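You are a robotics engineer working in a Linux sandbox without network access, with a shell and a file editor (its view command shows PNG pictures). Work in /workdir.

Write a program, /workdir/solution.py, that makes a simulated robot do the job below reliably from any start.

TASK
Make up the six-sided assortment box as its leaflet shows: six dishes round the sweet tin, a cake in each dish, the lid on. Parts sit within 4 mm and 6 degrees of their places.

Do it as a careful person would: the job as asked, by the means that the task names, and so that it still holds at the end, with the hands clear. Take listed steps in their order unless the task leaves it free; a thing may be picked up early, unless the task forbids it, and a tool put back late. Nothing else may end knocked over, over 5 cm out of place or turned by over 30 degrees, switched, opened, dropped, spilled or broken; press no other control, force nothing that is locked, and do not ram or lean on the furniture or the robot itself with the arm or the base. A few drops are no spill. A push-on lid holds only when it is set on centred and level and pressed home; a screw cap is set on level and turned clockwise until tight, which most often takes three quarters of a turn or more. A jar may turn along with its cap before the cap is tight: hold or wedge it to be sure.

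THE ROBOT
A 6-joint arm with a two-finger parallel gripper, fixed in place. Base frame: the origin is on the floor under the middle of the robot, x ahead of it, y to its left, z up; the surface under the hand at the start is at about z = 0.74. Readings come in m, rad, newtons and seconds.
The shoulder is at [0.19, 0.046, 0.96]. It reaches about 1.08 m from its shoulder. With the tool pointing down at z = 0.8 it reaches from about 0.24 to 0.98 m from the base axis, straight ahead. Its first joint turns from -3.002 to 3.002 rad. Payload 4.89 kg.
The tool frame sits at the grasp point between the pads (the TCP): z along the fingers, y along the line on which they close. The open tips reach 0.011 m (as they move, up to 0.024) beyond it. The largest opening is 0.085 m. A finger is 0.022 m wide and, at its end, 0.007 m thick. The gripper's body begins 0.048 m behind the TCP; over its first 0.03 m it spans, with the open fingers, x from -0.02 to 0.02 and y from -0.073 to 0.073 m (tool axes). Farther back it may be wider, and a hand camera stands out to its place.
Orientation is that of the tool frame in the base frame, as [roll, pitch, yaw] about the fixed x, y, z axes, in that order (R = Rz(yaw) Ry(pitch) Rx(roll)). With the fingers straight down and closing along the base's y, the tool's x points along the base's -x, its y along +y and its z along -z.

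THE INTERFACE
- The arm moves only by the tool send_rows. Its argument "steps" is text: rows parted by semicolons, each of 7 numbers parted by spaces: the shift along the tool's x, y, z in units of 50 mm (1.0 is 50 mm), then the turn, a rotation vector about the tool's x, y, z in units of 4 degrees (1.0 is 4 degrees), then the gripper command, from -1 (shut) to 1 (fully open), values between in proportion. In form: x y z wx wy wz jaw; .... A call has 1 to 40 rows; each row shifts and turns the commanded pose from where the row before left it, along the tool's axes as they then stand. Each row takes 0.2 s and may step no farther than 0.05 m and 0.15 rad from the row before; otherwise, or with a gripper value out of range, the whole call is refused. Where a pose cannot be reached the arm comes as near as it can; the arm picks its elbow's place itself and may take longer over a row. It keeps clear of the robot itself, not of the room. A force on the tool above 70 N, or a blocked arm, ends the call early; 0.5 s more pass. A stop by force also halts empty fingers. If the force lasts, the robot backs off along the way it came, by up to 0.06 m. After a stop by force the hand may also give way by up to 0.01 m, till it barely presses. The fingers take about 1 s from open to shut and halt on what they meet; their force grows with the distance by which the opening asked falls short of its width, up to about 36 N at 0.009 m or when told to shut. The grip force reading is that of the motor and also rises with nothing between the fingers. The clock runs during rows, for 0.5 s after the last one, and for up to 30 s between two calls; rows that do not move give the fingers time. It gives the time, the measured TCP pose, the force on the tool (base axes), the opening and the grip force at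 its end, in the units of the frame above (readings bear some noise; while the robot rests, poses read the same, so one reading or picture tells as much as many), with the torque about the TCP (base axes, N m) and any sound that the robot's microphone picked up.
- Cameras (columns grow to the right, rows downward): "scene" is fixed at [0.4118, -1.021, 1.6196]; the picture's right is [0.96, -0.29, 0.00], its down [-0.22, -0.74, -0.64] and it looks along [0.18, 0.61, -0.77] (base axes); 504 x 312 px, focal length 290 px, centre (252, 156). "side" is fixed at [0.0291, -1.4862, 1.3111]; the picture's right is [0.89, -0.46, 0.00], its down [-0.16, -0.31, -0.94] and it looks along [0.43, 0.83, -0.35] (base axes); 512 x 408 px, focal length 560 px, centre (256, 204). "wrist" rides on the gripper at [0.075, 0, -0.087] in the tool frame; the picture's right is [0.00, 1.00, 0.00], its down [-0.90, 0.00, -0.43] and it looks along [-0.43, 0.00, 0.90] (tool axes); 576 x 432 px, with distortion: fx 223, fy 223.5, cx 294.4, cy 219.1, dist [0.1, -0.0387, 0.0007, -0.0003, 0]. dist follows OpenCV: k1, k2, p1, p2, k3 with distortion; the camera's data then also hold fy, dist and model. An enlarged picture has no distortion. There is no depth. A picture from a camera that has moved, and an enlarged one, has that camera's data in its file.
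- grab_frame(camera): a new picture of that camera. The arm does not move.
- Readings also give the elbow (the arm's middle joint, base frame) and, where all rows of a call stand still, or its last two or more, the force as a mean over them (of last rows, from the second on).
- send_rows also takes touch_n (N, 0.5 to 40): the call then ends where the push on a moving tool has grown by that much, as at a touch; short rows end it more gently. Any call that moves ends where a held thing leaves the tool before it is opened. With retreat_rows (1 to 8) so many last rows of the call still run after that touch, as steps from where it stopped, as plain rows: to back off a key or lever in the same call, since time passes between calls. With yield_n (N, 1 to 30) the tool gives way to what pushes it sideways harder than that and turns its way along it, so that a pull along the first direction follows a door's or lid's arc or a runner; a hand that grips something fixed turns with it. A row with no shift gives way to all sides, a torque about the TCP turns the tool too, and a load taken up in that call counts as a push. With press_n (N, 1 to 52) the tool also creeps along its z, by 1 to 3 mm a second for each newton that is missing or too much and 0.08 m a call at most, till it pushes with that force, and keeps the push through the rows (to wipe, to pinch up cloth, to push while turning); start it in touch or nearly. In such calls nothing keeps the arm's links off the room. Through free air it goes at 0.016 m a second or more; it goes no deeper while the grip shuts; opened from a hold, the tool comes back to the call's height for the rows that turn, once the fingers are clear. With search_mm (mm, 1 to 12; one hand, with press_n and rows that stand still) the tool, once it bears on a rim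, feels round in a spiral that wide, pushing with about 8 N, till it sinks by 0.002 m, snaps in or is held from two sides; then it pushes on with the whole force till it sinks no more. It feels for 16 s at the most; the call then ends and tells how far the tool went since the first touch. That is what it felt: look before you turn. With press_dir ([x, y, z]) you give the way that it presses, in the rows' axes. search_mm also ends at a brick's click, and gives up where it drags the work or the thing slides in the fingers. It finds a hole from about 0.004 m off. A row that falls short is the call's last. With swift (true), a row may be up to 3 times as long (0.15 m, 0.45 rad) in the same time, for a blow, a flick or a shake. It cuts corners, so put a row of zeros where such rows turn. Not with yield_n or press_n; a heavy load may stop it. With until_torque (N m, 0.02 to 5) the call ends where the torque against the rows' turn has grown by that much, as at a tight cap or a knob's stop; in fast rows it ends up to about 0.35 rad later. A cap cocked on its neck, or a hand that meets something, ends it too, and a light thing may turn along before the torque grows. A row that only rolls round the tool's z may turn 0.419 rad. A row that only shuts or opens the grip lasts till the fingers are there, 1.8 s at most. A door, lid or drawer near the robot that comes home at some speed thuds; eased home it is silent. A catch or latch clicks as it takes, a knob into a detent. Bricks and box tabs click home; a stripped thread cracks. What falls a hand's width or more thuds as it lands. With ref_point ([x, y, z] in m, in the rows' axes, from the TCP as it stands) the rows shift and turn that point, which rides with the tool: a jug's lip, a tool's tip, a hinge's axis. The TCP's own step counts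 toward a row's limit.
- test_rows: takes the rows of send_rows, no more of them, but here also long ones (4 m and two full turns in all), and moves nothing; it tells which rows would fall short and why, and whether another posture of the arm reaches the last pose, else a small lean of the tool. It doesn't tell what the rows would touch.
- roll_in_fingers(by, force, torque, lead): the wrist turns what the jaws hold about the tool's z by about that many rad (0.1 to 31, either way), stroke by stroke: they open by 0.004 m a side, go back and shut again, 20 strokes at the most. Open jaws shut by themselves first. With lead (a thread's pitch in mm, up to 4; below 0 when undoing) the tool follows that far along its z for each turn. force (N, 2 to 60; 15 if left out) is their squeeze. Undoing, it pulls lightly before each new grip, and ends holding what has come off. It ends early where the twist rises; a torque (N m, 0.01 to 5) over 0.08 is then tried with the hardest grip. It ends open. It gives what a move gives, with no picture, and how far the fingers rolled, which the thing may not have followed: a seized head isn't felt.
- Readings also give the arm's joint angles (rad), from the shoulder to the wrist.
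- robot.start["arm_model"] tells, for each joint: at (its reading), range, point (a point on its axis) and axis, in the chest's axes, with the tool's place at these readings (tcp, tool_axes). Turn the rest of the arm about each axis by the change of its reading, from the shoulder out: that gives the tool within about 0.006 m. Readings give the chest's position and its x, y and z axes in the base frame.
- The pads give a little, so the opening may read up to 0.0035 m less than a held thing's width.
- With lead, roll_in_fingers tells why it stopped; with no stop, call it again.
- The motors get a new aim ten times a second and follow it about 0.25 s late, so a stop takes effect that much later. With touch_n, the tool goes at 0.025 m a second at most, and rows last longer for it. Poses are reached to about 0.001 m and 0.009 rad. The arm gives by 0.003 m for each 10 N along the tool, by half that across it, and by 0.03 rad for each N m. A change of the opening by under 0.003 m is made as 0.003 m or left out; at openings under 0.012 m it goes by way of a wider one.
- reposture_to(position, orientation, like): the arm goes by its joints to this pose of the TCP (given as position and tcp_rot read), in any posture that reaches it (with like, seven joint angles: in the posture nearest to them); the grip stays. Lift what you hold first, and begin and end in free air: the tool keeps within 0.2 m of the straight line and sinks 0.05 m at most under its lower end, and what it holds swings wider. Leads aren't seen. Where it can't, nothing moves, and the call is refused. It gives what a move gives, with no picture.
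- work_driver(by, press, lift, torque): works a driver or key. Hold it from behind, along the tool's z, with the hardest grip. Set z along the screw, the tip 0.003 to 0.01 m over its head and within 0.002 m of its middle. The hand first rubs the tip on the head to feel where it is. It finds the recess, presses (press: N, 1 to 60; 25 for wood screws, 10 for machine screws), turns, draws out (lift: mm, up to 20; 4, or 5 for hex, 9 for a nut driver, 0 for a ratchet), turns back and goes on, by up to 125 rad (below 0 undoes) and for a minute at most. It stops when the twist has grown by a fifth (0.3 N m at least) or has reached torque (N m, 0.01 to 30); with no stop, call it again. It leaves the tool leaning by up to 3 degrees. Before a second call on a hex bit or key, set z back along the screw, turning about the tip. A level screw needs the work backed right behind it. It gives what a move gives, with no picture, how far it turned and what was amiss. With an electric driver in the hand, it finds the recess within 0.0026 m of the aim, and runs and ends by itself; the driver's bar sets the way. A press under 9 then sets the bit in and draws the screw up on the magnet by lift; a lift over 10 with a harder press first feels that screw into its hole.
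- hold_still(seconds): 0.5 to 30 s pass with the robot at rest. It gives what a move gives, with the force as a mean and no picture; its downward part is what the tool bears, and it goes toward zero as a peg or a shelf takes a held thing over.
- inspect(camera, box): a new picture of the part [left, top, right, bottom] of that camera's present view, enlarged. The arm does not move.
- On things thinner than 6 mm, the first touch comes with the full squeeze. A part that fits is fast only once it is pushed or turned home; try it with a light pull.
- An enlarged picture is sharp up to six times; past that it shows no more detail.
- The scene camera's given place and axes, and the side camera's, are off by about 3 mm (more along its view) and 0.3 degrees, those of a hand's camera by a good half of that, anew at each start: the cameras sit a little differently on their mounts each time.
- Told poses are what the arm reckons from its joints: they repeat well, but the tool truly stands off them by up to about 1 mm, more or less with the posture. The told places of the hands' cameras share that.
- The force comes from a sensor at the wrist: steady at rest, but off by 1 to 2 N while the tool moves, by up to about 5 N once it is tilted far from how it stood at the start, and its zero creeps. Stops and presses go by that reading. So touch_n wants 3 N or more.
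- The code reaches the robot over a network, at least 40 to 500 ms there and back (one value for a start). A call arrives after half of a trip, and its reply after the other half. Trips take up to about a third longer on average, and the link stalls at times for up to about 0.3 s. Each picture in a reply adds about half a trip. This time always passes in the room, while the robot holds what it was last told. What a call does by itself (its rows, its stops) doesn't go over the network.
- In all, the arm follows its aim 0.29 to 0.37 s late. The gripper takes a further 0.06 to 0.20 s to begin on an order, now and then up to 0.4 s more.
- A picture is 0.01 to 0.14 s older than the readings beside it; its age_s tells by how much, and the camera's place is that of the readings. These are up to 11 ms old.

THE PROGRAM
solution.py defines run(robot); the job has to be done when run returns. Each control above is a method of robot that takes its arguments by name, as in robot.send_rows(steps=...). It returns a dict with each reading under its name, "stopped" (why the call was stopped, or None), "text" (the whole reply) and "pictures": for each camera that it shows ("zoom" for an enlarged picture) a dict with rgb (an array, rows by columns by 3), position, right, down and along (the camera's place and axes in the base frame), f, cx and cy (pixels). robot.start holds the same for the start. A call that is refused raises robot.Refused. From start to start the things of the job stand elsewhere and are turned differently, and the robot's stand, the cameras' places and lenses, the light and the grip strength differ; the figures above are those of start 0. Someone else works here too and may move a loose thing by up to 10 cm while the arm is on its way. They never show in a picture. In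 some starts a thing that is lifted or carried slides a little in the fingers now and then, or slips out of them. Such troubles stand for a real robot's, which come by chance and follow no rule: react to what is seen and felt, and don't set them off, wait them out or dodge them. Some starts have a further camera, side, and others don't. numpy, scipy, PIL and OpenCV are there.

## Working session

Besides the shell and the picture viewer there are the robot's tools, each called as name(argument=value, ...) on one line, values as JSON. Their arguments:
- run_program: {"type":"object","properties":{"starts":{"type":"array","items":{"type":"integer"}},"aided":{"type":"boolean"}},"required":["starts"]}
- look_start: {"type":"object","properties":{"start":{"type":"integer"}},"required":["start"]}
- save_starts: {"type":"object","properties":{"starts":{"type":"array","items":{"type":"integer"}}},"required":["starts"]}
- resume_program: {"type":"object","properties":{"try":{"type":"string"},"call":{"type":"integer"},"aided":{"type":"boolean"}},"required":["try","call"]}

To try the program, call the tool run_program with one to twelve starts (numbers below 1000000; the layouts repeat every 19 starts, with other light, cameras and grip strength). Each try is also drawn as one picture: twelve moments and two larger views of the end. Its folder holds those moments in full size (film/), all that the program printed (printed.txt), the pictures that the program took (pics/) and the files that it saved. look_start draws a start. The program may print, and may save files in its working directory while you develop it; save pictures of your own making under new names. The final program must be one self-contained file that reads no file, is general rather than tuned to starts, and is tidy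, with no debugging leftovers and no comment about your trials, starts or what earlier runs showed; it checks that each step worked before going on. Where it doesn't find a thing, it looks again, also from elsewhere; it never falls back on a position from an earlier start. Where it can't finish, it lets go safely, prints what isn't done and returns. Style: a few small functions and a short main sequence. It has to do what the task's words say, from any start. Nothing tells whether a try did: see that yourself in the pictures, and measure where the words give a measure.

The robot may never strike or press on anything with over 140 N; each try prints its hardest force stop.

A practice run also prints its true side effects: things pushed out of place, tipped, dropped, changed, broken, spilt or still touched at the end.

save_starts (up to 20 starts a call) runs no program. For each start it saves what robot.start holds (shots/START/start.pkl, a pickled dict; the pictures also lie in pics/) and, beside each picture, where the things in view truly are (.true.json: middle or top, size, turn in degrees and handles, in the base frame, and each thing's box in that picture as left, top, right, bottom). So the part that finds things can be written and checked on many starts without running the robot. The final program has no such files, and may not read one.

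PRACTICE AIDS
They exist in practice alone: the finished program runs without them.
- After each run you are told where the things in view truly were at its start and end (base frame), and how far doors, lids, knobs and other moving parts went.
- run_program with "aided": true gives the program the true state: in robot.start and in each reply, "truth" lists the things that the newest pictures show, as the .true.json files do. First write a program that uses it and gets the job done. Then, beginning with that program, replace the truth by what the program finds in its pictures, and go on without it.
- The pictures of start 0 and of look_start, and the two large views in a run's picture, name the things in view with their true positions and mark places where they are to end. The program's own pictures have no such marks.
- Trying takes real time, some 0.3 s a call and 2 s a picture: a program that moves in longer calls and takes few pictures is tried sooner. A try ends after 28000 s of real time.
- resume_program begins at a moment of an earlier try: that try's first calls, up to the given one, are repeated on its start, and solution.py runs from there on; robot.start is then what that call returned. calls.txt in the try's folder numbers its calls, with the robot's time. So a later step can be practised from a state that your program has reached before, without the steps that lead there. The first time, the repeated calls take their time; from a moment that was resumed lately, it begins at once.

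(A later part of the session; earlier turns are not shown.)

run_program(starts=[22,36,25,31], aided=true)

```text
start 22: the program ran to its end; ended at 966 s after 547 calls; force stops 0; side effects: none; picture: runs/030_start22/film.png
truly, at the start (base frame, m): assortment box base middle [0.827, -0.025, 0.752], turned -87.0 degrees; wedge dish middle [0.527, 0.121, 0.749], turned 26.0 degrees; wedge dish middle [0.54, 0.262, 0.749], turned 179.0 degrees; wedge dish middle [0.695, 0.196, 0.749], turned 150.0 degrees; wedge dish middle [0.68, 0.395, 0.749], turned -30.0 degrees; wedge dish middle [0.855, 0.226, 0.749], turned -115.0 degrees; wedge dish middle [1.013, 0.332, 0.749], turned -101.0 degrees; lotus cake middle [0.654, 0.007, 0.761], turned 173.0 degrees; mung bean cake middle [0.624, -0.33, 0.761], turned 88.0 degrees; taro cake middle [0.632, -0.172, 0.761], turned -90.0 degrees; lotus cake middle [0.589, -0.461, 0.755], turned 4.0 degrees; mung bean cake middle [0.522, -0.092, 0.755], turned -39.0 degrees; taro cake middle [0.504, -0.18, 0.755], turned -103.0 degrees; round sweet tin middle [0.524, -0.331, 0.762], turned 42.0 degrees; assortment box lid middle [0.83, -0.285, 0.778], turned -60.0 degrees; cake board middle [0.632, -0.21, 0.743], turned -90.0 degrees
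truly, at the end (base frame, m): assortment box base middle [0.83, -0.024, 0.752], turned -87.0 degrees; wedge dish middle [0.793, 0.036, 0.754], turned 33.0 degrees; wedge dish middle [0.761, -0.025, 0.754], turned 93.0 degrees; wedge dish middle [0.899, -0.021, 0.754], turned -87.0 degrees; wedge dish middle [0.797, -0.085, 0.754], turned 153.0 degrees; wedge dish middle [0.862, 0.038, 0.754], turned -27.0 degrees; wedge dish middle [0.866, -0.083, 0.754], turned -147.0 degrees; lotus cake middle [0.905, -0.021, 0.764], turned 153.0 degrees; mung bean cake middle [0.795, -0.091, 0.764], turned 33.0 degrees; taro cake middle [0.79, 0.038, 0.764], turned -88.0 degrees; lotus cake middle [0.754, -0.027, 0.764], turned 92.0 degrees; mung bean cake middle [0.865, 0.043, 0.764], turned -27.0 degrees; taro cake middle [0.871, -0.086, 0.764], turned -87.0 degrees; round sweet tin middle [0.829, -0.024, 0.767], turned 44.0 degrees; assortment box lid middle [0.829, -0.023, 0.79], turned -87.0 degrees; assortment box leaflet middle [1.064, 0.0, 0.873], turned -90.0 degrees
Part 8: the move was stopped: stopped in row 11: the held thing left the tool; the commanded pose is now the measured one.
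Part 9: tipped on purpose.
Part 11: tipped on purpose.
Part 12: tipped on purpose.
t 965 views 186 packed 14
err d1.1/0 d0.4/0 d1.7/0 d2.8/0 d1.8/0 d2.1/0 t1.0/0 l0.9/0 m1.0/0 t1.2/1 l1.4/1 m1.0/0 t0.9/0 l1.4/0

start 36: the program ran to its end; ended at 790 s after 525 calls; force stops 0; side effects: none; picture: runs/030_start36/film.png
truly, at the start (base frame, m): assortment box base middle [0.757, -0.12, 0.752], turned -94.0 degrees; wedge dish middle [0.545, 0.137, 0.749], turned -10.0 degrees; wedge dish middle [0.465, 0.288, 0.749], turned 133.0 degrees; wedge dish middle [0.697, 0.147, 0.749], turned 104.0 degrees; wedge dish middle [0.687, 0.32, 0.749], turned -180.0 degrees; wedge dish middle [0.843, 0.132, 0.749], turned -93.0 degrees; wedge dish middle [0.881, 0.294, 0.749], turned -155.0 degrees; lotus cake middle [0.575, -0.088, 0.761], turned 95.0 degrees; mung bean cake middle [0.509, -0.175, 0.755], turned -8.0 degrees; taro cake middle [0.582, 0.041, 0.755], turned 44.0 degrees; lotus cake middle [0.462, -0.245, 0.755], turned 152.0 degrees; mung bean cake middle [0.449, -0.012, 0.755], turned 153.0 degrees; taro cake middle [0.49, -0.355, 0.755], turned 36.0 degrees; round sweet tin middle [0.493, -0.564, 0.762], turned 31.0 degrees; assortment box lid middle [0.78, -0.385, 0.778], turned -60.0 degrees; cake board middle [0.582, -0.31, 0.743], turned -90.0 degrees
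truly, at the end (base frame, m): assortment box base middle [0.756, -0.12, 0.752], turned -94.0 degrees; wedge dish middle [0.686, -0.114, 0.754], turned 86.0 degrees; wedge dish middle [0.717, -0.178, 0.754], turned 146.0 degrees; wedge dish middle [0.796, -0.063, 0.754], turned -35.0 degrees; wedge dish middle [0.727, -0.057, 0.754], turned 26.0 degrees; wedge dish middle [0.826, -0.126, 0.754], turned -94.0 degrees; wedge dish middle [0.786, -0.183, 0.754], turned -154.0 degrees; lotus cake middle [0.832, -0.127, 0.764], turned 85.0 degrees; mung bean cake middle [0.799, -0.058, 0.764], turned -35.0 degrees; taro cake middle [0.723, -0.055, 0.764], turned 26.0 degrees; lotus cake middle [0.681, -0.115, 0.764], turned -154.0 degrees; mung bean cake middle [0.715, -0.182, 0.764], turned 146.0 degrees; taro cake middle [0.788, -0.188, 0.764], turned 26.0 degrees; round sweet tin middle [0.757, -0.119, 0.767], turned 26.0 degrees; assortment box lid middle [0.756, -0.12, 0.79], turned -34.0 degrees; cake board middle [0.582, -0.31, 0.743], turned -90.0 degrees
Part 3: the dish no longer lies where it was.
Part 9: tipped on purpose.
Part 10: tipped on purpose.
Part 11: tipped on purpose.
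Part 13: the move was stopped: stopped in row 10: the held thing left the tool; the commanded pose is now the measured one.
t 790 views 180 packed 14
err d1.1/0 d1.3/1 d1.7/0 d1.1/0 d0.1/0 d0.7/0 t1.4/0 l2.1/1 m1.1/1 t2.4/0 l0.3/0 m1.0/0 t1.1/0 l0.0/0

start 25: the program ran to its end; ended at 1114 s after 590 calls; force stops 0; side effects: none; picture: runs/030_start25/film.png
truly, at the start (base frame, m): assortment box base middle [0.768, -0.329, 0.752], turned -87.0 degrees; wedge dish middle [0.455, -0.205, 0.749], turned -179.0 degrees; wedge dish middle [0.614, 0.078, 0.749], turned 96.0 degrees; wedge dish middle [0.708, -0.085, 0.749], turned -172.0 degrees; wedge dish middle [0.74, 0.049, 0.749], turned -87.0 degrees; wedge dish middle [0.398, -0.074, 0.749], turned -82.0 degrees; wedge dish middle [1.017, -0.003, 0.749], turned -103.0 degrees; lotus cake middle [0.587, -0.364, 0.761], turned -98.0 degrees; mung bean cake middle [0.54, -0.463, 0.759], turned 75.0 degrees; taro cake middle [0.491, -0.318, 0.755], turned -124.0 degrees; lotus cake middle [0.483, -0.75, 0.755], turned 176.0 degrees; mung bean cake middle [0.479, -0.393, 0.755], turned -71.0 degrees; taro cake middle [0.451, -0.647, 0.755], turned 104.0 degrees; round sweet tin middle [0.71, -0.749, 0.762], turned -56.0 degrees; assortment box lid middle [0.78, -0.585, 0.778], turned -60.0 degrees; flat sweet carton middle [0.74, 0.27, 0.785], turned 0.0 degrees
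truly, at the end (base frame, m): assortment box base middle [0.77, -0.329, 0.752], turned -88.0 degrees; wedge dish middle [0.733, -0.269, 0.754], turned 33.0 degrees; wedge dish middle [0.736, -0.39, 0.754], turned 152.0 degrees; wedge dish middle [0.84, -0.326, 0.754], turned -88.0 degrees; wedge dish middle [0.802, -0.267, 0.754], turned -28.0 degrees; wedge dish middle [0.7, -0.331, 0.754], turned 92.0 degrees; wedge dish middle [0.806, -0.388, 0.754], turned -148.0 degrees; lotus cake middle [0.846, -0.326, 0.764], turned -149.0 degrees; mung bean cake middle [0.805, -0.262, 0.764], turned 92.0 degrees; taro cake middle [0.73, -0.267, 0.764], turned -87.0 degrees; lotus cake middle [0.695, -0.331, 0.764], turned 152.0 degrees; mung bean cake middle [0.735, -0.396, 0.764], turned -88.0 degrees; taro cake middle [0.81, -0.392, 0.764], turned 91.0 degrees; round sweet tin middle [0.77, -0.329, 0.767], turned -53.0 degrees; assortment box lid middle [0.77, -0.329, 0.79], turned -88.0 degrees; cake board middle [0.583, -0.51, 0.743], turned -90.0 degrees
Part 1: there is no room to set the lid aside.
Part 3: the move was stopped: stopped in row 5: the held thing left the tool; the commanded pose is now the measured one.
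Part 6: the dish no longer lies where it was.
Part 8: tipped on purpose.
Part 9: the mung is not in the fingers.
Part 9: the move was stopped: stopped in row 3: the held thing left the tool; the commanded pose is now the measured one.
Part 10: the move was stopped: stopped in row 13: the held thing left the tool; the commanded pose is now the measured one.
Part 12: tipped on purpose.
t 1113 views 201 packed 14
err d0.6/0 d0.9/0 d0.6/1 d0.4/0 d1.4/0 d1.2/0 t0.0/0 l1.1/1 m0.8/0 t1.6/1 l0.6/0 m0.8/0 t0.7/1 l0.0/0

start 31: the program ran to its end; ended at 1179 s after 751 calls; force stops 0; side effects: none; picture: runs/030_start31/film.png
truly, at the start (base frame, m): assortment box base middle [0.759, 0.036, 0.752], turned -87.0 degrees; wedge dish middle [0.508, 0.334, 0.749], turned -1.0 degrees; wedge dish middle [0.521, 0.485, 0.749], turned 172.0 degrees; wedge dish middle [0.952, 0.389, 0.749], turned 52.0 degrees; wedge dish middle [0.656, 0.349, 0.749], turned -102.0 degrees; wedge dish middle [0.779, 0.27, 0.749], turned -92.0 degrees; wedge dish middle [0.795, 0.448, 0.749], turned 110.0 degrees; lotus cake middle [0.509, -0.3, 0.755], turned -145.0 degrees; mung bean cake middle [0.486, -0.207, 0.755], turned 97.0 degrees; taro cake middle [0.571, -0.117, 0.761], turned -173.0 degrees; lotus cake middle [0.464, -0.021, 0.755], turned 25.0 degrees; mung bean cake middle [0.584, 0.178, 0.755], turned -72.0 degrees; taro cake middle [0.399, -0.331, 0.755], turned 131.0 degrees; round sweet tin middle [0.765, -0.302, 0.762], turned -121.0 degrees; assortment box lid middle [0.78, -0.235, 0.778], turned -60.0 degrees
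truly, at the end (base frame, m): assortment box base middle [0.76, 0.035, 0.752], turned -87.0 degrees; wedge dish middle [0.723, 0.094, 0.754], turned 33.0 degrees; wedge dish middle [0.69, 0.033, 0.754], turned 93.0 degrees; wedge dish middle [0.798, -0.023, 0.754], turned -148.0 degrees; wedge dish middle [0.793, 0.095, 0.754], turned -27.0 degrees; wedge dish middle [0.83, 0.037, 0.754], turned -87.0 degrees; wedge dish middle [0.728, -0.027, 0.754], turned 152.0 degrees; lotus cake middle [0.687, 0.032, 0.764], turned -147.0 degrees; mung bean cake middle [0.726, -0.031, 0.764], turned 92.0 degrees; taro cake middle [0.718, 0.098, 0.764], turned -89.0 degrees; lotus cake middle [0.835, 0.038, 0.764], turned 32.0 degrees; mung bean cake middle [0.794, 0.102, 0.764], turned -88.0 degrees; taro cake middle [0.8, -0.027, 0.764], turned 153.0 degrees; round sweet tin middle [0.761, 0.036, 0.767], turned -121.0 degrees; assortment box lid middle [0.76, 0.035, 0.79], turned -87.0 degrees; cake board middle [0.582, -0.16, 0.743], turned -90.0 degrees
Part 9: the move was stopped: stopped in row 14: the held thing left the tool; the commanded pose is now the measured one.
Part 10: tipped on purpose.
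Part 10: the move was stopped: stopped in row 9: the held thing left the tool; the commanded pose is now the measured one.
Part 11: tipped on purpose.
Part 12: tipped on purpose.
Part 13: tipped on purpose.
Part 14: the move was stopped: stopped in row 5: the held thing left the tool; the commanded pose is now the measured one.
t 1179 views 264 packed 14
err d1.7/0 d2.7/0 d1.2/0 d1.7/0 d0.4/1 d0.7/1 t1.4/0 l0.9/1 m0.2/1 t1.2/2 l2.1/0 m0.8/1 t1.2/0 l0.0/0
```

```bash
cd /workdir && ls && wc -l src/*.py && cat build.sh && cat dev/l.sh
```

```text
build.sh
dev
pics
runs
shots
solution.py
src
start0
  168 src/a_shapes.py
  366 src/b_vision.py
  202 src/c_arm.py
  258 src/d_bench.py
  319 src/e_steps.py
 1313 total
#!/bin/bash
cd /workdir; cat src/[a-z]_*.py > solution.py
[ "$1" = final ] || cat dev/debug.py >> solution.py
python -m pyflakes solution.py 2>/dev/null | head; python -c "import ast;ast.parse(open('solution.py').read())"; wc -l solution.py
#!/bin/bash
# l.sh run 'from' 'to' [all]   (first range only, at most N lines)
f=$(ls -d /workdir/runs/$1 | tail -1)/log.txt
awk -v a="$2" -v b="$3" '!on && $0~a {on=1; print; next} on {print} on && $0~b {exit}' $f | if [ -z "$4" ]; then grep -vE "^ *[0-9.]+ +(text|send [0-9]+ .*\] +$)|cpu 0.[01]$|> (lower|roomiest|let_go|check|plan)|locate.*None|review (dish|lotus|mung|taro).*t0.0\) [01]" ; else grep -v " text "; fi | sed 's/  */ /g; s/the commanded pose is now the measured one//; s/{.touch_n.: 4.0}/T/' | cut -c1-${W:-170} | head -${N:-45}
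```

```bash
cd /workdir && cat src/d_bench.py
```

```text
# ---------------------------------------------------------------- looking round

# Where the parts belong, in the base's axes and in the leaflet's order.
PLACES = ([Thing.upright('dish', 0.070 * bearing(k * SIXTH) + FLOOR * UP, k * SIXTH) for k in range(6)]
          + [Thing.upright('tin', FLOOR * UP)]
          + [Thing.upright(CAKES[k % 3], 0.075 * bearing(k * SIXTH) + (FLOOR + WALL) * UP, k * SIXTH) for k in range(6)]
          + [Thing.upright('lid', 0.012 * UP)])
TIN, LID = 6, 13


def disc(middle, radius, top=0.0):
    return np.concatenate([middle + regular(8, radius) + UP * z for z in (0, top)])


def azimuth(p):
    return math.atan2(p[1] - SHOULDER[1], p[0] - SHOULDER[0])


def matches(thing, other, shift=0.0025, turned=0.06):
    """Whether two parts lie alike."""
    yaw = abs(wrap(thing.yaw - other.yaw, thing.shape.period)) if thing.kind in ('dish', *CAKES) else 0
    return apart(thing.p, other.p) < shift and abs(thing.top - other.top) < 0.006 and yaw < turned


def seems_there(view, part):
    """Judges by colour alone. Something may lie on a dish, so it only has to cover the red base."""
    if part.kind == 'dish':
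        return share_of(view, part, {'red': 1}) < 0.1
    return share_of(view, part, part.shape.tones) > 0.55


class Bench:
    """The arm, what is known about the things on the table, and the ways of finding out."""

    def __init__(self, robot):
        self.arm = Arm(robot)
        self.tone = table_tone([robot.start['pictures']['wrist']])
        self.mount = np.zeros(6)
        self.base = self.table = None
        self.loose = []         # parts that are not yet in their places
        self.packed = {}        # parts in their places, by step, in the base's axes
        self.held = None        # the part in the fingers, in the tool's axes
        self.origin = None      # where that part was taken from
        self.misses = []        # where a part seemed to be and was not
        self.grips = Counter()  # how often a kind of part was gripped in a step

    def in_box(self, kind=None):
        return [part.carried(self.base) for part in self.packed.values() if kind in (None, part.kind)]

    def next_step(self):
        return next((step for step in range(len(PLACES)) if step not in self.packed), None)

    def of_kind(self, kind):
        return [thing for thing in self.loose if thing.name == kind]

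    def forget(self, thing):
        self.loose = [other for other in self.loose if other.name != thing.name or apart(other.p, thing.p) > 0.035]

    def note(self, thing):
        self.forget(thing)
        self.loose.append(thing)

    def pack(self, step, thing):
        if step not in self.packed:
            self.forget(thing)
        self.packed[step] = thing.seen_from(self.base)

    def missed(self, thing):
        return sum(miss.name == thing.name and apart(miss.p, thing.p) < 0.02 for miss in self.misses)

    def on_box(self, thing):
        return outside(self.base.outline, thing.p) < 0.8 * thing.shape.size

    def ground(self, kind, p):
        """The height at which a part stands there."""
        within = outside(self.base.outline, p) < 0
        return TABLE + within * next(place.p[2] for place in PLACES if kind.endswith(place.kind))

    def obstacles(self, but=None):
        return Obstacles(self.table.tall, [thing for thing in (self.base, *self.loose, *self.in_box()) if thing is not but])

    def travel(self, goal):
        spheres = hand_spheres(self.arm.gap)
        if self.held:
            rim = np.concatenate([self.held.place(self.held.shape.edges.point[::2, 0] * [1, 1, 0]), self.held.body()])
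            spheres = np.concatenate([spheres, np.c_[rim, np.zeros(len(rim))]])
        step = 0.03 if self.held else 0.042
        self.arm.move(route(self.arm.pose, goal, spheres, self.obstacles(), step), step + 0.005)

    def view(self, points=None):
        view = View(self.arm.picture(points), self.tone, self.mount)
        for finger in self.arm.fingers():
            view.hide(finger)
        return view

    def look_over(self, middle, radius, height):
        """Two views of a disc: from as nearly straight above as the arm can reach, and from beside that."""
        obstacles, spheres, options = self.obstacles(), hand_spheres(WIDE), []
        for heading, lean, side in itertools.product(TURNS, (0, -0.15, -0.3, -0.45, 0.15), (-0.4, 0.4)):
            eye = middle + UP * height - bearing(heading) * max(0, radius - (0.32 - lean) * height)
            wanted = Pose(eye - Pose(eye, heading, lean).R @ CAMERA, heading, lean).unwound()
            first = wanted.within_reach()
            beside = first.shifted(first.R[:, 1] * side * height)
            second = beside.within_reach()
            if all(abs(pose.posture()[1]) < 2.95 and obstacles.clearance(pose, spheres) > 0.015 for pose in (first, second)):
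                cost = (60 * apart(first.p, wanted.p) + 30 * apart(second.p, beside.p) + 3 * abs(lean)
                        + 0.3 * abs(first.heading - self.arm.pose.heading) + apart(second.p, SHOULDER))
                options.append((cost, len(options), first, second))
        if not options:
            raise Trouble('the camera cannot get over the place')
        self.arm.gap, views = WIDE, []
        for pose in min(options)[2:]:
            self.travel(pose)
            views.append(self.view(disc(middle, radius, 0.05)))
        return views

    def sweep(self, azimuths):
        """Wide views from high over the table."""
        arm, views = self.arm, []
        arm.gap = WIDE
        high = arm.pose.shifted(UP * (1.12 - arm.pose.p[2]))
        arm.move([pose.within_reach() for pose in between(arm.pose, high, 0.04)])
        for angle in sorted(azimuths, reverse=azimuth(arm.p) > np.mean(azimuths)):
            arm.move([Pose(SHOULDER + 0.68 * bearing(angle) + 0.16 * UP, angle + math.pi / 2, -0.15).unwound()])
            views.append(self.view())
        return views

    def find_base(self):
        """Finds the base, and learns from it how the camera sits on the hand."""
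        scene = self.arm.call('grab_frame', camera='scene')['pictures']['scene']
        seen = spot([View(scene, table_tone([scene]), np.zeros(6))], 'base', (0.5, 0), 0.7, 0.008, least=0.4)
        for azimuths in [[azimuth(base.p)] for base in seen[:1]] + [np.arange(-1.5, 1.6, 0.3)]:
            for base in spot(self.sweep(azimuths), 'base', (0.4, 0), 0.8, 0.004):
                views = []
                for turned, z in ((1.9, 0.97), (0, 0.97), (-1.9, 0.97), (-1.9, 0.87), (0, 0.87)):
                    pose = Pose(np.array([*base.p[:2], z]), azimuth(base.p) + turned)
                    self.arm.move([pose.unwound().within_reach()])
                    views.append(self.view(disc(base.p, 0.155)))
                mount, base, error = fit_mount(views, base)
                if error < 0.6:
                    self.mount, self.base = mount, base
                    return
        raise Trouble('the base was not found')

    def refind_base(self):
        """Looks into the box from above, notes where its base stands and returns the views."""
        for radius, height in ((0.15, 0.30), (0.27, 0.42), (0.15, 0.30)):
            views = self.look_over(self.base.p, radius, height)
            base, share = fit(views, self.base, ON_TABLE)
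            if share > 0.55 and radius < 0.2:
                self.base = base
                return views
            for base in spot(views, 'base', self.base.p, 0.3, 0.003, tones={**dict.fromkeys(TONES, 1), 'table': 0})[:1]:
                self.base = Thing.upright('base', base.p, self.base.yaw + wrap(base.yaw - self.base.yaw, SIXTH))
        raise Trouble('the base is not where it was')

    def review(self, newest=None):
        """Checks the places of the top layer in the box. What is not seen in its place counts as loose
        again, but for an older part whose place shows the right colour."""
        views = self.refind_base()
        for step in [LID] if LID in self.packed else range(TIN, LID) if TIN in self.packed else range(TIN + 1):
            place, part = PLACES[step].carried(self.base), self.packed.get(step, PLACES[step]).carried(self.base)
            older, shows = step in self.packed and step != newest, seems_there(views[0], part)
            if step not in self.packed and not shows:
                continue
            seen = settle(views, part._replace(kind='knob') if step == LID else part, place.p[2], 0.1)
            if seen and matches(seen, place, *(0.0032, 0.08) if older else ()):
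                self.pack(step, seen)
            elif step in self.packed and (seen or not (older and shows)):
                del self.packed[step]
                self.note(seen or part)
        return views

    def survey(self, shift=0.0):
        """Maps the table afresh and lists the loose parts."""
        inside = self.review() if self.table else None
        views = self.sweep(azimuth(self.base.p) + shift + np.arange(-2.5, 3) * 0.28)
        self.table = TableMap(views, self.table.tall if self.table else [])
        if not self.table.tall:
            self.table.find_tall(views, self.base)
        lids, self.loose = self.of_kind('lid'), []
        for kind in ('dish', 'tin', *CAKES, 'lid'):
            wanted = sum(place.kind == kind for step, place in enumerate(PLACES) if step not in self.packed)
            name, cell = {'lid': 'knob'}.get(kind, kind), 0.004 if kind == 'dish' else 0.003
            strays = self.locate(inside, kind, self.base.p, 0.15) if inside and wanted else []
            hidden = [thing.outline for thing in [self.base, *strays]]
            found = spot(views, name, self.table.outline.mean(0), 0.8, cell, hidden,
                         least={'knob': 0.15, 'tin': 0.25, 'dish': 0.5}.get(name, 0.4))
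            found = [thing._replace(kind=kind) for thing in found
                     if outside(self.base.outline, thing.p) > 0 and self.table.open_at(thing.p)]
            found = sorted(strays + found, key=self.missed)
            self.loose += found[:wanted] if kind != 'lid' else []
        for lid in found[:3 * wanted]:
            if lids and apart(lid.p, lids[0].p) < 0.015 and (self.in_box('tin') or self.of_kind('tin')):
                self.note(lids[0])
            if self.of_kind('lid') or self.examine(lid):
                break

    def locate(self, views, kind, middle, span):
        """The loose parts of one kind that a pair of views shows round a place, exactly as they lie."""
        packed, foot = self.in_box(kind), self.ground(kind, middle)

        def spotted(name, cell, hidden=packed):
            return spot(views[:1], name, middle, span, cell, [part.outline for part in hidden], foot, 0.3)[:3]

        def settled(guesses):
            return [thing for guess in guesses if (thing := settle(views, guess, self.ground(kind, guess.p)))]

        if kind == 'dish':
            guesses = spotted(kind, 0.002) + spot_rims(views[0].without_rims(packed), middle, span, foot + 0.01)[:6]
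            things = [dish for dish in settled(guesses)
                      if agreement(views[0], dish, 0.9) > 0.8 - 0.1 * min(2, self.missed(dish))]
        else:
            things = distinct(views[0], settled(spotted('knob' if kind == 'lid' else kind, 0.001)), packed)
        if not things and f'lying {kind}' in SHAPES:
            guesses = spotted(f'lying {kind}', 0.002, [part for part in self.in_box() if part.shape.round])
            things = settled(best_turn(views, guess) for guess in guesses)
        return distinct(views[0], things, packed)

    def examine(self, rough):
        """Looks at a loose part from above, more widely if it is not there. Returns it as it really
        lies, or None. Of parts that lie on each other it takes the upper one."""
        radius, height = {'lid': (0.15, 0.30), 'dish': (0.09, 0.23)}.get(rough.kind, (0.05, 0.22))
        middle, wider = rough.p, 0.0
        for _ in range(3):
            views = self.look_over(middle, radius + wider, height + wider)
            found = self.locate(views, rough.name, middle, radius + wider + 0.02)
            self.forget(rough)
            found.sort(key=lambda thing: 5 * (thing.top - self.ground(thing.kind, thing.p)) - apart(thing.p, middle))
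            for thing in found:
                self.note(thing)
            if found and not wider and apart(found[-1].p, middle) < 0.03:
                if rough.kind == 'lid' and not self.in_box('tin'):
                    for tin in spot(views, 'tin', middle, 0.14, 0.002)[:1]:
                        self.note(tin)
                return found[-1]
            if wider and not found:
                break
            middle, wider = (found[-1].p, 0.0) if found else (middle, 0.11)
        self.misses.append(rough)
        return None

    def find(self, place):
        """The handiest loose part for a place, exactly as it lies."""
        def bother(thing):
            return (self.missed(thing), outside(self.base.outline, thing.p) > 0.04,
                    apart(thing.p, place.p) + 5 * max(0, apart(thing.p, SHOULDER) - 0.82))

        for shift in (None, 0.0, 0.14, -0.07):
            if shift is not None:
                self.survey(shift)
            known = self.of_kind(place.kind)
            thing = self.examine(min(known, key=bother)) if known else None
            if thing:
                return thing
        raise Trouble(f'no {place.kind} was found')
```

```bash
cd /workdir && cat src/e_steps.py
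```

```text
# ---------------------------------------------------------------- picking and placing

# Height of the fingertips over the part's foot; openings to come down with, to hold with and to let go with.
Grip = namedtuple('Grip', 'tips wide shut loose')
GRIPS = {'dish': Grip(0.0065, 0.026, 0.0, 0.015), 'tin': Grip(0.027, 0.080, 0.053, 0.070),
         'lid': Grip(0.055, 0.055, 0.018, 0.042), **{cake: Grip(0.018, 0.060, 0.041, 0.052) for cake in CAKES}}
GRIPS.update({'lying tin': Grip(0.019, 0.080, 0.053, 0.070),
              **{f'lying {cake}': Grip(0.011, 0.060, 0.041, 0.052) for cake in CAKES}})
CARRY = 0.045           # a carried part's height over the table
TOUCH = 4.0             # newtons
PAD = 0.006             # from a fingertip to the middle of what it holds
LEANS = (0, 0.12, -0.12, 0.24, -0.24, 0.36, -0.36, 0.48, -0.48, 0.6, -0.6, 0.72, -0.72, -0.84)


def alike(goal):
    """All the ways round in which a part looks the same."""
    return [goal.turned(yaw) for yaw in np.arange(0, 6.28, goal.shape.period or math.pi / 6)]


def holds(thing, makeshift):
    """Poses for taking the part, each with a cost. Makeshift ones only serve to move it aside: a dish
    goes into the box by its short wall, and a lying part is stood up by a deep hold."""
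    grip = GRIPS[thing.kind]
    spots = [(np.zeros(3), heading - thing.yaw, 0.0, 0.0) for heading in TURNS]
    if thing.lying:
        spots = [(UP * z, heading, 0.0, 400 * z) for heading in (0, math.pi) for z in (0, 0.0072)[:1 + makeshift]]
    if thing.kind == 'dish':
        spots = []
        for wall, normal in enumerate(side_normals(WEDGE)):
            middle = (WEDGE[wall] + WEDGE[wall - 3]) / 2 - normal * (WALL / 2 + 0.0008)
            for along, side in itertools.product([0] if wall == 2 else makeshift * [-0.02, 0, 0.02], (-1, 1)):
                spots.append((middle + along * np.cross(UP, normal), math.atan2(normal[1], normal[0]) + side * math.pi / 2,
                              side * FLARE, 30 * abs(along)))
    for (point, heading, roll, cost), lean in itertools.product(spots, LEANS):
        pad = Pose(point + UP * (grip.tips + PAD + 0.011 * abs(math.sin(lean))), heading, lean, roll)
        yield Pose.of(thing.place(pad.p + pad.R[:, 2] * (PAD - tip_reach(grip.shut))), thing.R @ pad.R), cost


def pose_for(held, goal):
    """The pose of the hand that brings the held part to the goal."""
    R = goal.R @ held.R.T
    return Pose.of(goal.p - R @ held.p, R)


def plan(bench, thing, goals, makeshift=False):
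    """The best hold on the part, with the one of the goals to take it to. None if nothing works."""
    grip, obstacles, others = GRIPS[thing.kind], bench.obstacles(), bench.obstacles(thing)
    shutting = np.concatenate([hand_spheres(gap) for gap in np.linspace(grip.shut, grip.wide, 4)])

    def awkwardness(pose, gap):
        if not (pose.reachable(0.006) and pose.shifted(UP * 0.06).reachable()):
            return math.inf
        room = obstacles.clearance(pose, hand_spheres(gap))
        return 6 * abs(pose.lean) + 12 * abs(pose.roll) + 400 * max(0, 0.008 - room) if room > 0.0005 else math.inf

    best, least = None, math.inf
    takes = [(cost + awkwardness(take, grip.wide) + 0.15 * abs(take.heading - bench.arm.pose.heading), take)
             for take, cost in holds(thing, makeshift) if others.clearance(take, shutting) > 0]
    for first, take in sorted(takes, key=lambda entry: entry[0]):
        held = thing.seen_from(take)
        for goal in goals if first < least else []:
            put = pose_for(held, goal)
            cost = first + awkwardness(put, grip.loose) + 0.3 * abs(put.heading - take.heading)
            if cost < least:
                best, least = (take, goal), cost
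    return best


def in_fingers(bench, view=None):
    """Whether the held part is still there. A cake is held too lightly to be felt, so it is looked at."""
    thing = bench.held.carried(bench.arm)
    if thing.name in CAKES:
        return seems_there(view or bench.view(thing.body(0.012)), thing.nudged([0, 0, -0.004, 0, 0, 0]))
    return bench.arm.holds_something()


def fit_held(view, guesses, spread, reaches, pads, trust):
    """The best fit from several guesses. The others must agree better than the first by trust."""
    fits = [fit([view], guess, spread, reaches, pads) for guess in guesses]
    return max(fits, key=lambda entry: entry[1] + trust * (entry is fits[0]))


def fit_round(view, thing, pads):
    """Fits a round part between the pads, where it was or, if that shows better, where it has slid to."""
    still, share = fit([view], thing, (1.5, 0.7, 1, 5, 10, 0), pivot=pads)
    if share < 0.55 or math.dist(still.p, thing.p) > 0.0018:
        still, share = thing, 0.6
    slid, better = fit([view], thing._replace(p=thing.p + 0.005 * pads.R[:, 2]), (3, 0.7, 2, 5, 10, 0), COARSE, pads)
    return slid if better > share + 0.1 else still


def see_held(bench, also=()):
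    """Checks that the part is still in the fingers and notes how it sits there. Returns the view,
    and whether the part was seen well."""
    arm = bench.arm
    thing, share = bench.held.carried(arm), 1.0
    view = bench.view(np.concatenate([thing.body(0.012), *also]))
    if not in_fingers(bench, view):
        raise Trouble(f'the {thing.kind} is not in the fingers')
    pads = Thing('pads', arm.p + arm.R[:, 2] * (tip_reach(arm.gap) - PAD), arm.R)
    if thing.kind == 'dish':
        guesses = [thing._replace(p=thing.p - UP * slide) for slide in (0, 0.005, 0.01)]
        dish, share = fit_held(view, guesses, (3, 0.5, 1.5, 15, 50, 10), COARSE, pads, 0.1)
        thing = dish if share > 0.55 else thing
    elif thing.kind == 'tin':
        thing = fit_round(view, thing, pads)
    elif thing.kind == 'lid':
        thing = fit_round(view, thing._replace(kind='knob'), pads)._replace(kind='lid')
        guesses = [thing.turned(yaw) for yaw in (0, -0.08, 0.08)]
        lid, fitting = fit_held(view, guesses, (0, 0, 0, 5, 15, 20), (0.003, 0.001), pads, 0.3)
        thing = lid if fitting > 0.4 else thing
    bench.held = thing.seen_from(arm)
    if thing.kind != 'lid':
        view.hide(thing.body(0.002))
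    return view, share > 0.55


def pick_up(bench, thing, take):
    arm, grip = bench.arm, GRIPS[thing.kind]
    target = thing._replace(kind='knob') if thing.kind == 'lid' else thing
    arm.gap = grip.wide
    bench.travel(take.shifted(thing.R[:, 2] * (target.shape.top - grip.tips + 0.014)))
    spread = (1.5, 1.5, 1.5, 15, 15, 10) if thing.kind == 'dish' else (0.6, 0.6, 3, 0, 0, 0)
    seen, share = fit([bench.view(target.body(0.015))], target, spread)
    if share < (0.7 if thing.kind == 'dish' and thing.tilt > 0.02 else 0.45):
        bench.misses.append(thing)
        if bench.missed(thing) < 3:
            raise Trouble(f'the {thing.kind} no longer lies where it was')
        seen = target
    seen = seen._replace(kind=thing.kind)
    take = pose_for(thing.seen_from(take), seen)
    if arm.follow([take], 0.005, touch_n=TOUCH) and arm.p[2] > take.p[2] + 0.002:
        raise Trouble(f'the fingers met something on the way to the {thing.kind}')
    arm.grip(grip.shut - 0.001 * (thing.name in CAKES) * min(2, bench.grips[thing.name, bench.next_step()] // 2))
    bench.grips[thing.name, bench.next_step()] += 1
    if thing.kind == 'dish' and arm.now['finger_gap'] > WALL + 0.0015:
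        arm.grip(grip.wide)
        raise Trouble('the fingers caught more than the dish')
    bench.forget(thing)
    bench.held, bench.origin = seen.seen_from(arm), seen
    arm.move([take.shifted(UP * 0.006), take.shifted(UP * max(0.03, TABLE + CARRY - seen.p[2]))], 0.015)
    see_held(bench)


def let_go(bench):
    """Opens the fingers and lifts them clear. Returns the part where it was left."""
    arm = bench.arm
    thing, bench.held = bench.held.carried(arm), None
    bench.note(thing)
    arm.grip(GRIPS[thing.kind].loose)
    arm.move([arm.pose.shifted(UP * 0.045).within_reach()], 0.015)
    return thing


def lower(bench, goal, slack=0.002):
    """Lowers the held part to the goal, feeling for a touch. Tells whether it got there."""
    pose = pose_for(bench.held, goal)
    bench.arm.follow([pose], 0.003, touch_n=TOUCH)
    return bench.arm.p[2] - pose.p[2] < slack


def free_place(bench, thing):
    """A place for the part on the table that is near, has room and is in easy reach."""
    bench.survey()
    bench.note(thing)
    table, size = bench.table, thing.shape.size
    free = table.bare & (outside(table.outline, table.grid) < 0)
    for other in [bench.base, *bench.loose]:
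        free &= outside(other.outline, table.grid) > 0
    room = cv2.distanceTransform(np.uint8(free), cv2.DIST_L2, 5) * table.CELL
    reach = np.linalg.norm((table.grid - SHOULDER)[..., :2], axis=-1)
    cost = (np.linalg.norm(table.grid - thing.p, axis=-1) + 9 * np.maximum(0, size + 0.04 - room)
            + 9 * np.maximum(0, abs(reach - 0.63) - 0.15) + 99 * (room < size + 0.01))
    if cost.min() > 99:
        raise Trouble(f'there is no room to set the {thing.kind} aside')
    return np.array([*table.grid[np.unravel_index(cost.argmin(), cost.shape)][:2], TABLE])


def on_end(goal, rise):
    """A lying part with its top end raised by this angle, far enough for it to drop on its foot."""
    half, radius, _ = goal.shape.outline[1]
    R = goal.R @ turn([0, -rise, 0])
    return Thing(goal.kind, goal.p + UP * (half * math.sin(rise) + radius * math.cos(rise)) - R[:, 2] * radius, R)


def set_aside(bench, thing):
    """Moves a part to a free place. One that lies on its side is stood up, or else turned so that it can be."""
    place = free_place(bench, thing)
    goals = [Thing.upright(thing.kind, place, yaw) for yaw in thing.yaw + TURNS[::2]]
    way = None
    if thing.lying:
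        way = (plan(bench, thing, [on_end(goal, 1.3) for goal in goals])
               or plan(bench, thing, [on_end(goal, 1.0) for goal in goals]))
        goals = [goal for goal in goals if goal.R[:, 0] @ (SHOULDER - place) > 0.2]
    way = way or plan(bench, thing, goals, makeshift=True)
    if not way:
        raise Trouble(f'the {thing.kind} cannot be moved aside')
    take, goal = way
    pick_up(bench, thing, take)
    bench.origin = goal
    bench.travel(pose_for(bench.held, goal).shifted(UP * 0.03))
    see_held(bench)
    lower(bench, goal)
    let_go(bench)
    if thing.lying:
        bench.note(Thing.upright(thing.name, place))
    bench.review()


def roomiest(bench, goal):
    """The dish shifted to where it passes the base's wall and its neighbours with most room."""
    shifts = level_grid((0, 0), 0.003, 0.00025, 0).reshape(-1, 1, 3)
    corners = goal.outline + shifts
    room = -outside(bench.base.place(regular(6, 0.109)), corners).max(1)
    for other in bench.in_box():
        normals = side_normals(other.outline)
        room = np.minimum(room, (corners @ normals.T - (normals * other.outline).sum(1)).min(1).max(1))
    best = (room - 0.05 * np.linalg.norm(shifts[:, 0], axis=1)).argmax()
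    return goal._replace(p=goal.p + shifts[best, 0])


def seat(bench, place, step):
    """Brings the held part over its place in the box, and down into it."""
    arm = bench.arm
    for _ in range(4):
        bench.travel(pose_for(bench.held, place.carried(bench.base)).shifted(UP * 0.03))
        view, seen = see_held(bench, [bench.base.body(0.005)])
        base, share = fit([view], bench.base, (1.5, 1.5, 0, 0, 0, 12))
        if share < 0.4 or not seen:
            raise Trouble('the base is not where it was' if seen else f'the {place.kind} hangs askew in the fingers')
        bench.base = base
        goal = place.carried(base)
        entry = roomiest(bench, goal).nudged([0, 0, 0.0005, 0, 0, 0]) if goal.kind == 'dish' else goal
        arm.move([pose_for(bench.held, entry).shifted(UP * 0.028)])
        if lower(bench, entry, 0.005):
            if goal.kind == 'dish':
                lower(bench, goal.nudged([0.0008, -0.001 * (0 < step < 5), -0.0005, 0, 0, 0]))
            if goal.kind == 'lid':
                arm.send([arm.pose] * 10, press_n=12, press_dir=list(-arm.R[2]))
            return let_go(bench)
        arm.move([arm.pose.shifted(UP * 0.008)])
    raise Trouble(f'the {place.kind} does not go down into its place')


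def free_hand(bench):
    """Sets down what the fingers still hold, where it came from if they can get there, and lifts them."""
    arm = bench.arm
    if bench.held:
        arm.grip(arm.gap)
        thing = bench.held.carried(arm)
        goal = Thing.upright(thing.kind, [*thing.p[:2], bench.ground(thing.kind, thing.p)], thing.yaw)
        with contextlib.suppress(Trouble):
            if in_fingers(bench):
                bench.travel(pose_for(bench.held, bench.origin).shifted(UP * 0.03))
                goal = bench.origin
        if in_fingers(bench):
            lower(bench, goal)
            arm.grip(GRIPS[thing.kind].loose)
        bench.held = None
        bench.note(goal)
    arm.follow([arm.pose.shifted(UP * 0.05).within_reach()], 0.02)


# ---------------------------------------------------------------- the job

def move_in(bench, step):
    """One go at a step: clears the way for its part, or finds it in its place already, or packs it."""
    place = PLACES[step].carried(bench.base)
    for other in sorted(bench.loose, key=lambda thing: -thing.top):
        if other.name != place.kind and bench.on_box(other) and (other := bench.examine(other)) and bench.on_box(other):
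            return set_aside(bench, other)
    thing = bench.find(place)
    place = PLACES[step].carried(bench.base)
    way = None if thing.lying else plan(bench, thing, alike(place))
    lids = [lid for lid in bench.of_kind('lid') if lid is not thing and outside(lid.outline, thing.p) < 0.05 * (not way)]
    if thing.kind == place.kind != 'lid' and matches(thing, place):
        bench.pack(step, thing)
    elif lids:
        set_aside(bench, bench.find(lids[0]))
    elif not way or thing.kind == 'lid' and thing.tilt > 0.03:
        set_aside(bench, thing)
    else:
        pick_up(bench, thing, way[0])
        bench.pack(step, seat(bench, way[1].seen_from(bench.base), step))
        bench.review(step)


def pack_all(bench):
    """Works through the steps in their order, whatever slips or is moved on the way."""
    goes, upset = Counter(), False
    while (step := bench.next_step()) is not None:
        goes[step] += 1
        if goes[step] > 14:
            raise Trouble(f'the {PLACES[step].kind} could not be put in its place')
        try:
            if upset:
                free_hand(bench)
                bench.review()
            upset = False
            move_in(bench, bench.next_step())
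        except Trouble as trouble:
            print(f'Part {step + 1}: {trouble}.')
            upset = True


def run(robot):
    bench = Bench(robot)
    try:
        bench.find_base()
        bench.survey()
        leaflet = max(bench.table.tall, key=lambda entry: entry[1])[0]
        bench.base = min(alike(bench.base), key=lambda base: apart(leaflet.mean(0), base.place([0.1, 0, 0])))
        pack_all(bench)
    except Trouble as trouble:
        free_hand(bench)
        print(f'Not done: {trouble}. Still to pack:',
              ', '.join(place.kind for step, place in enumerate(PLACES) if step not in bench.packed))
```

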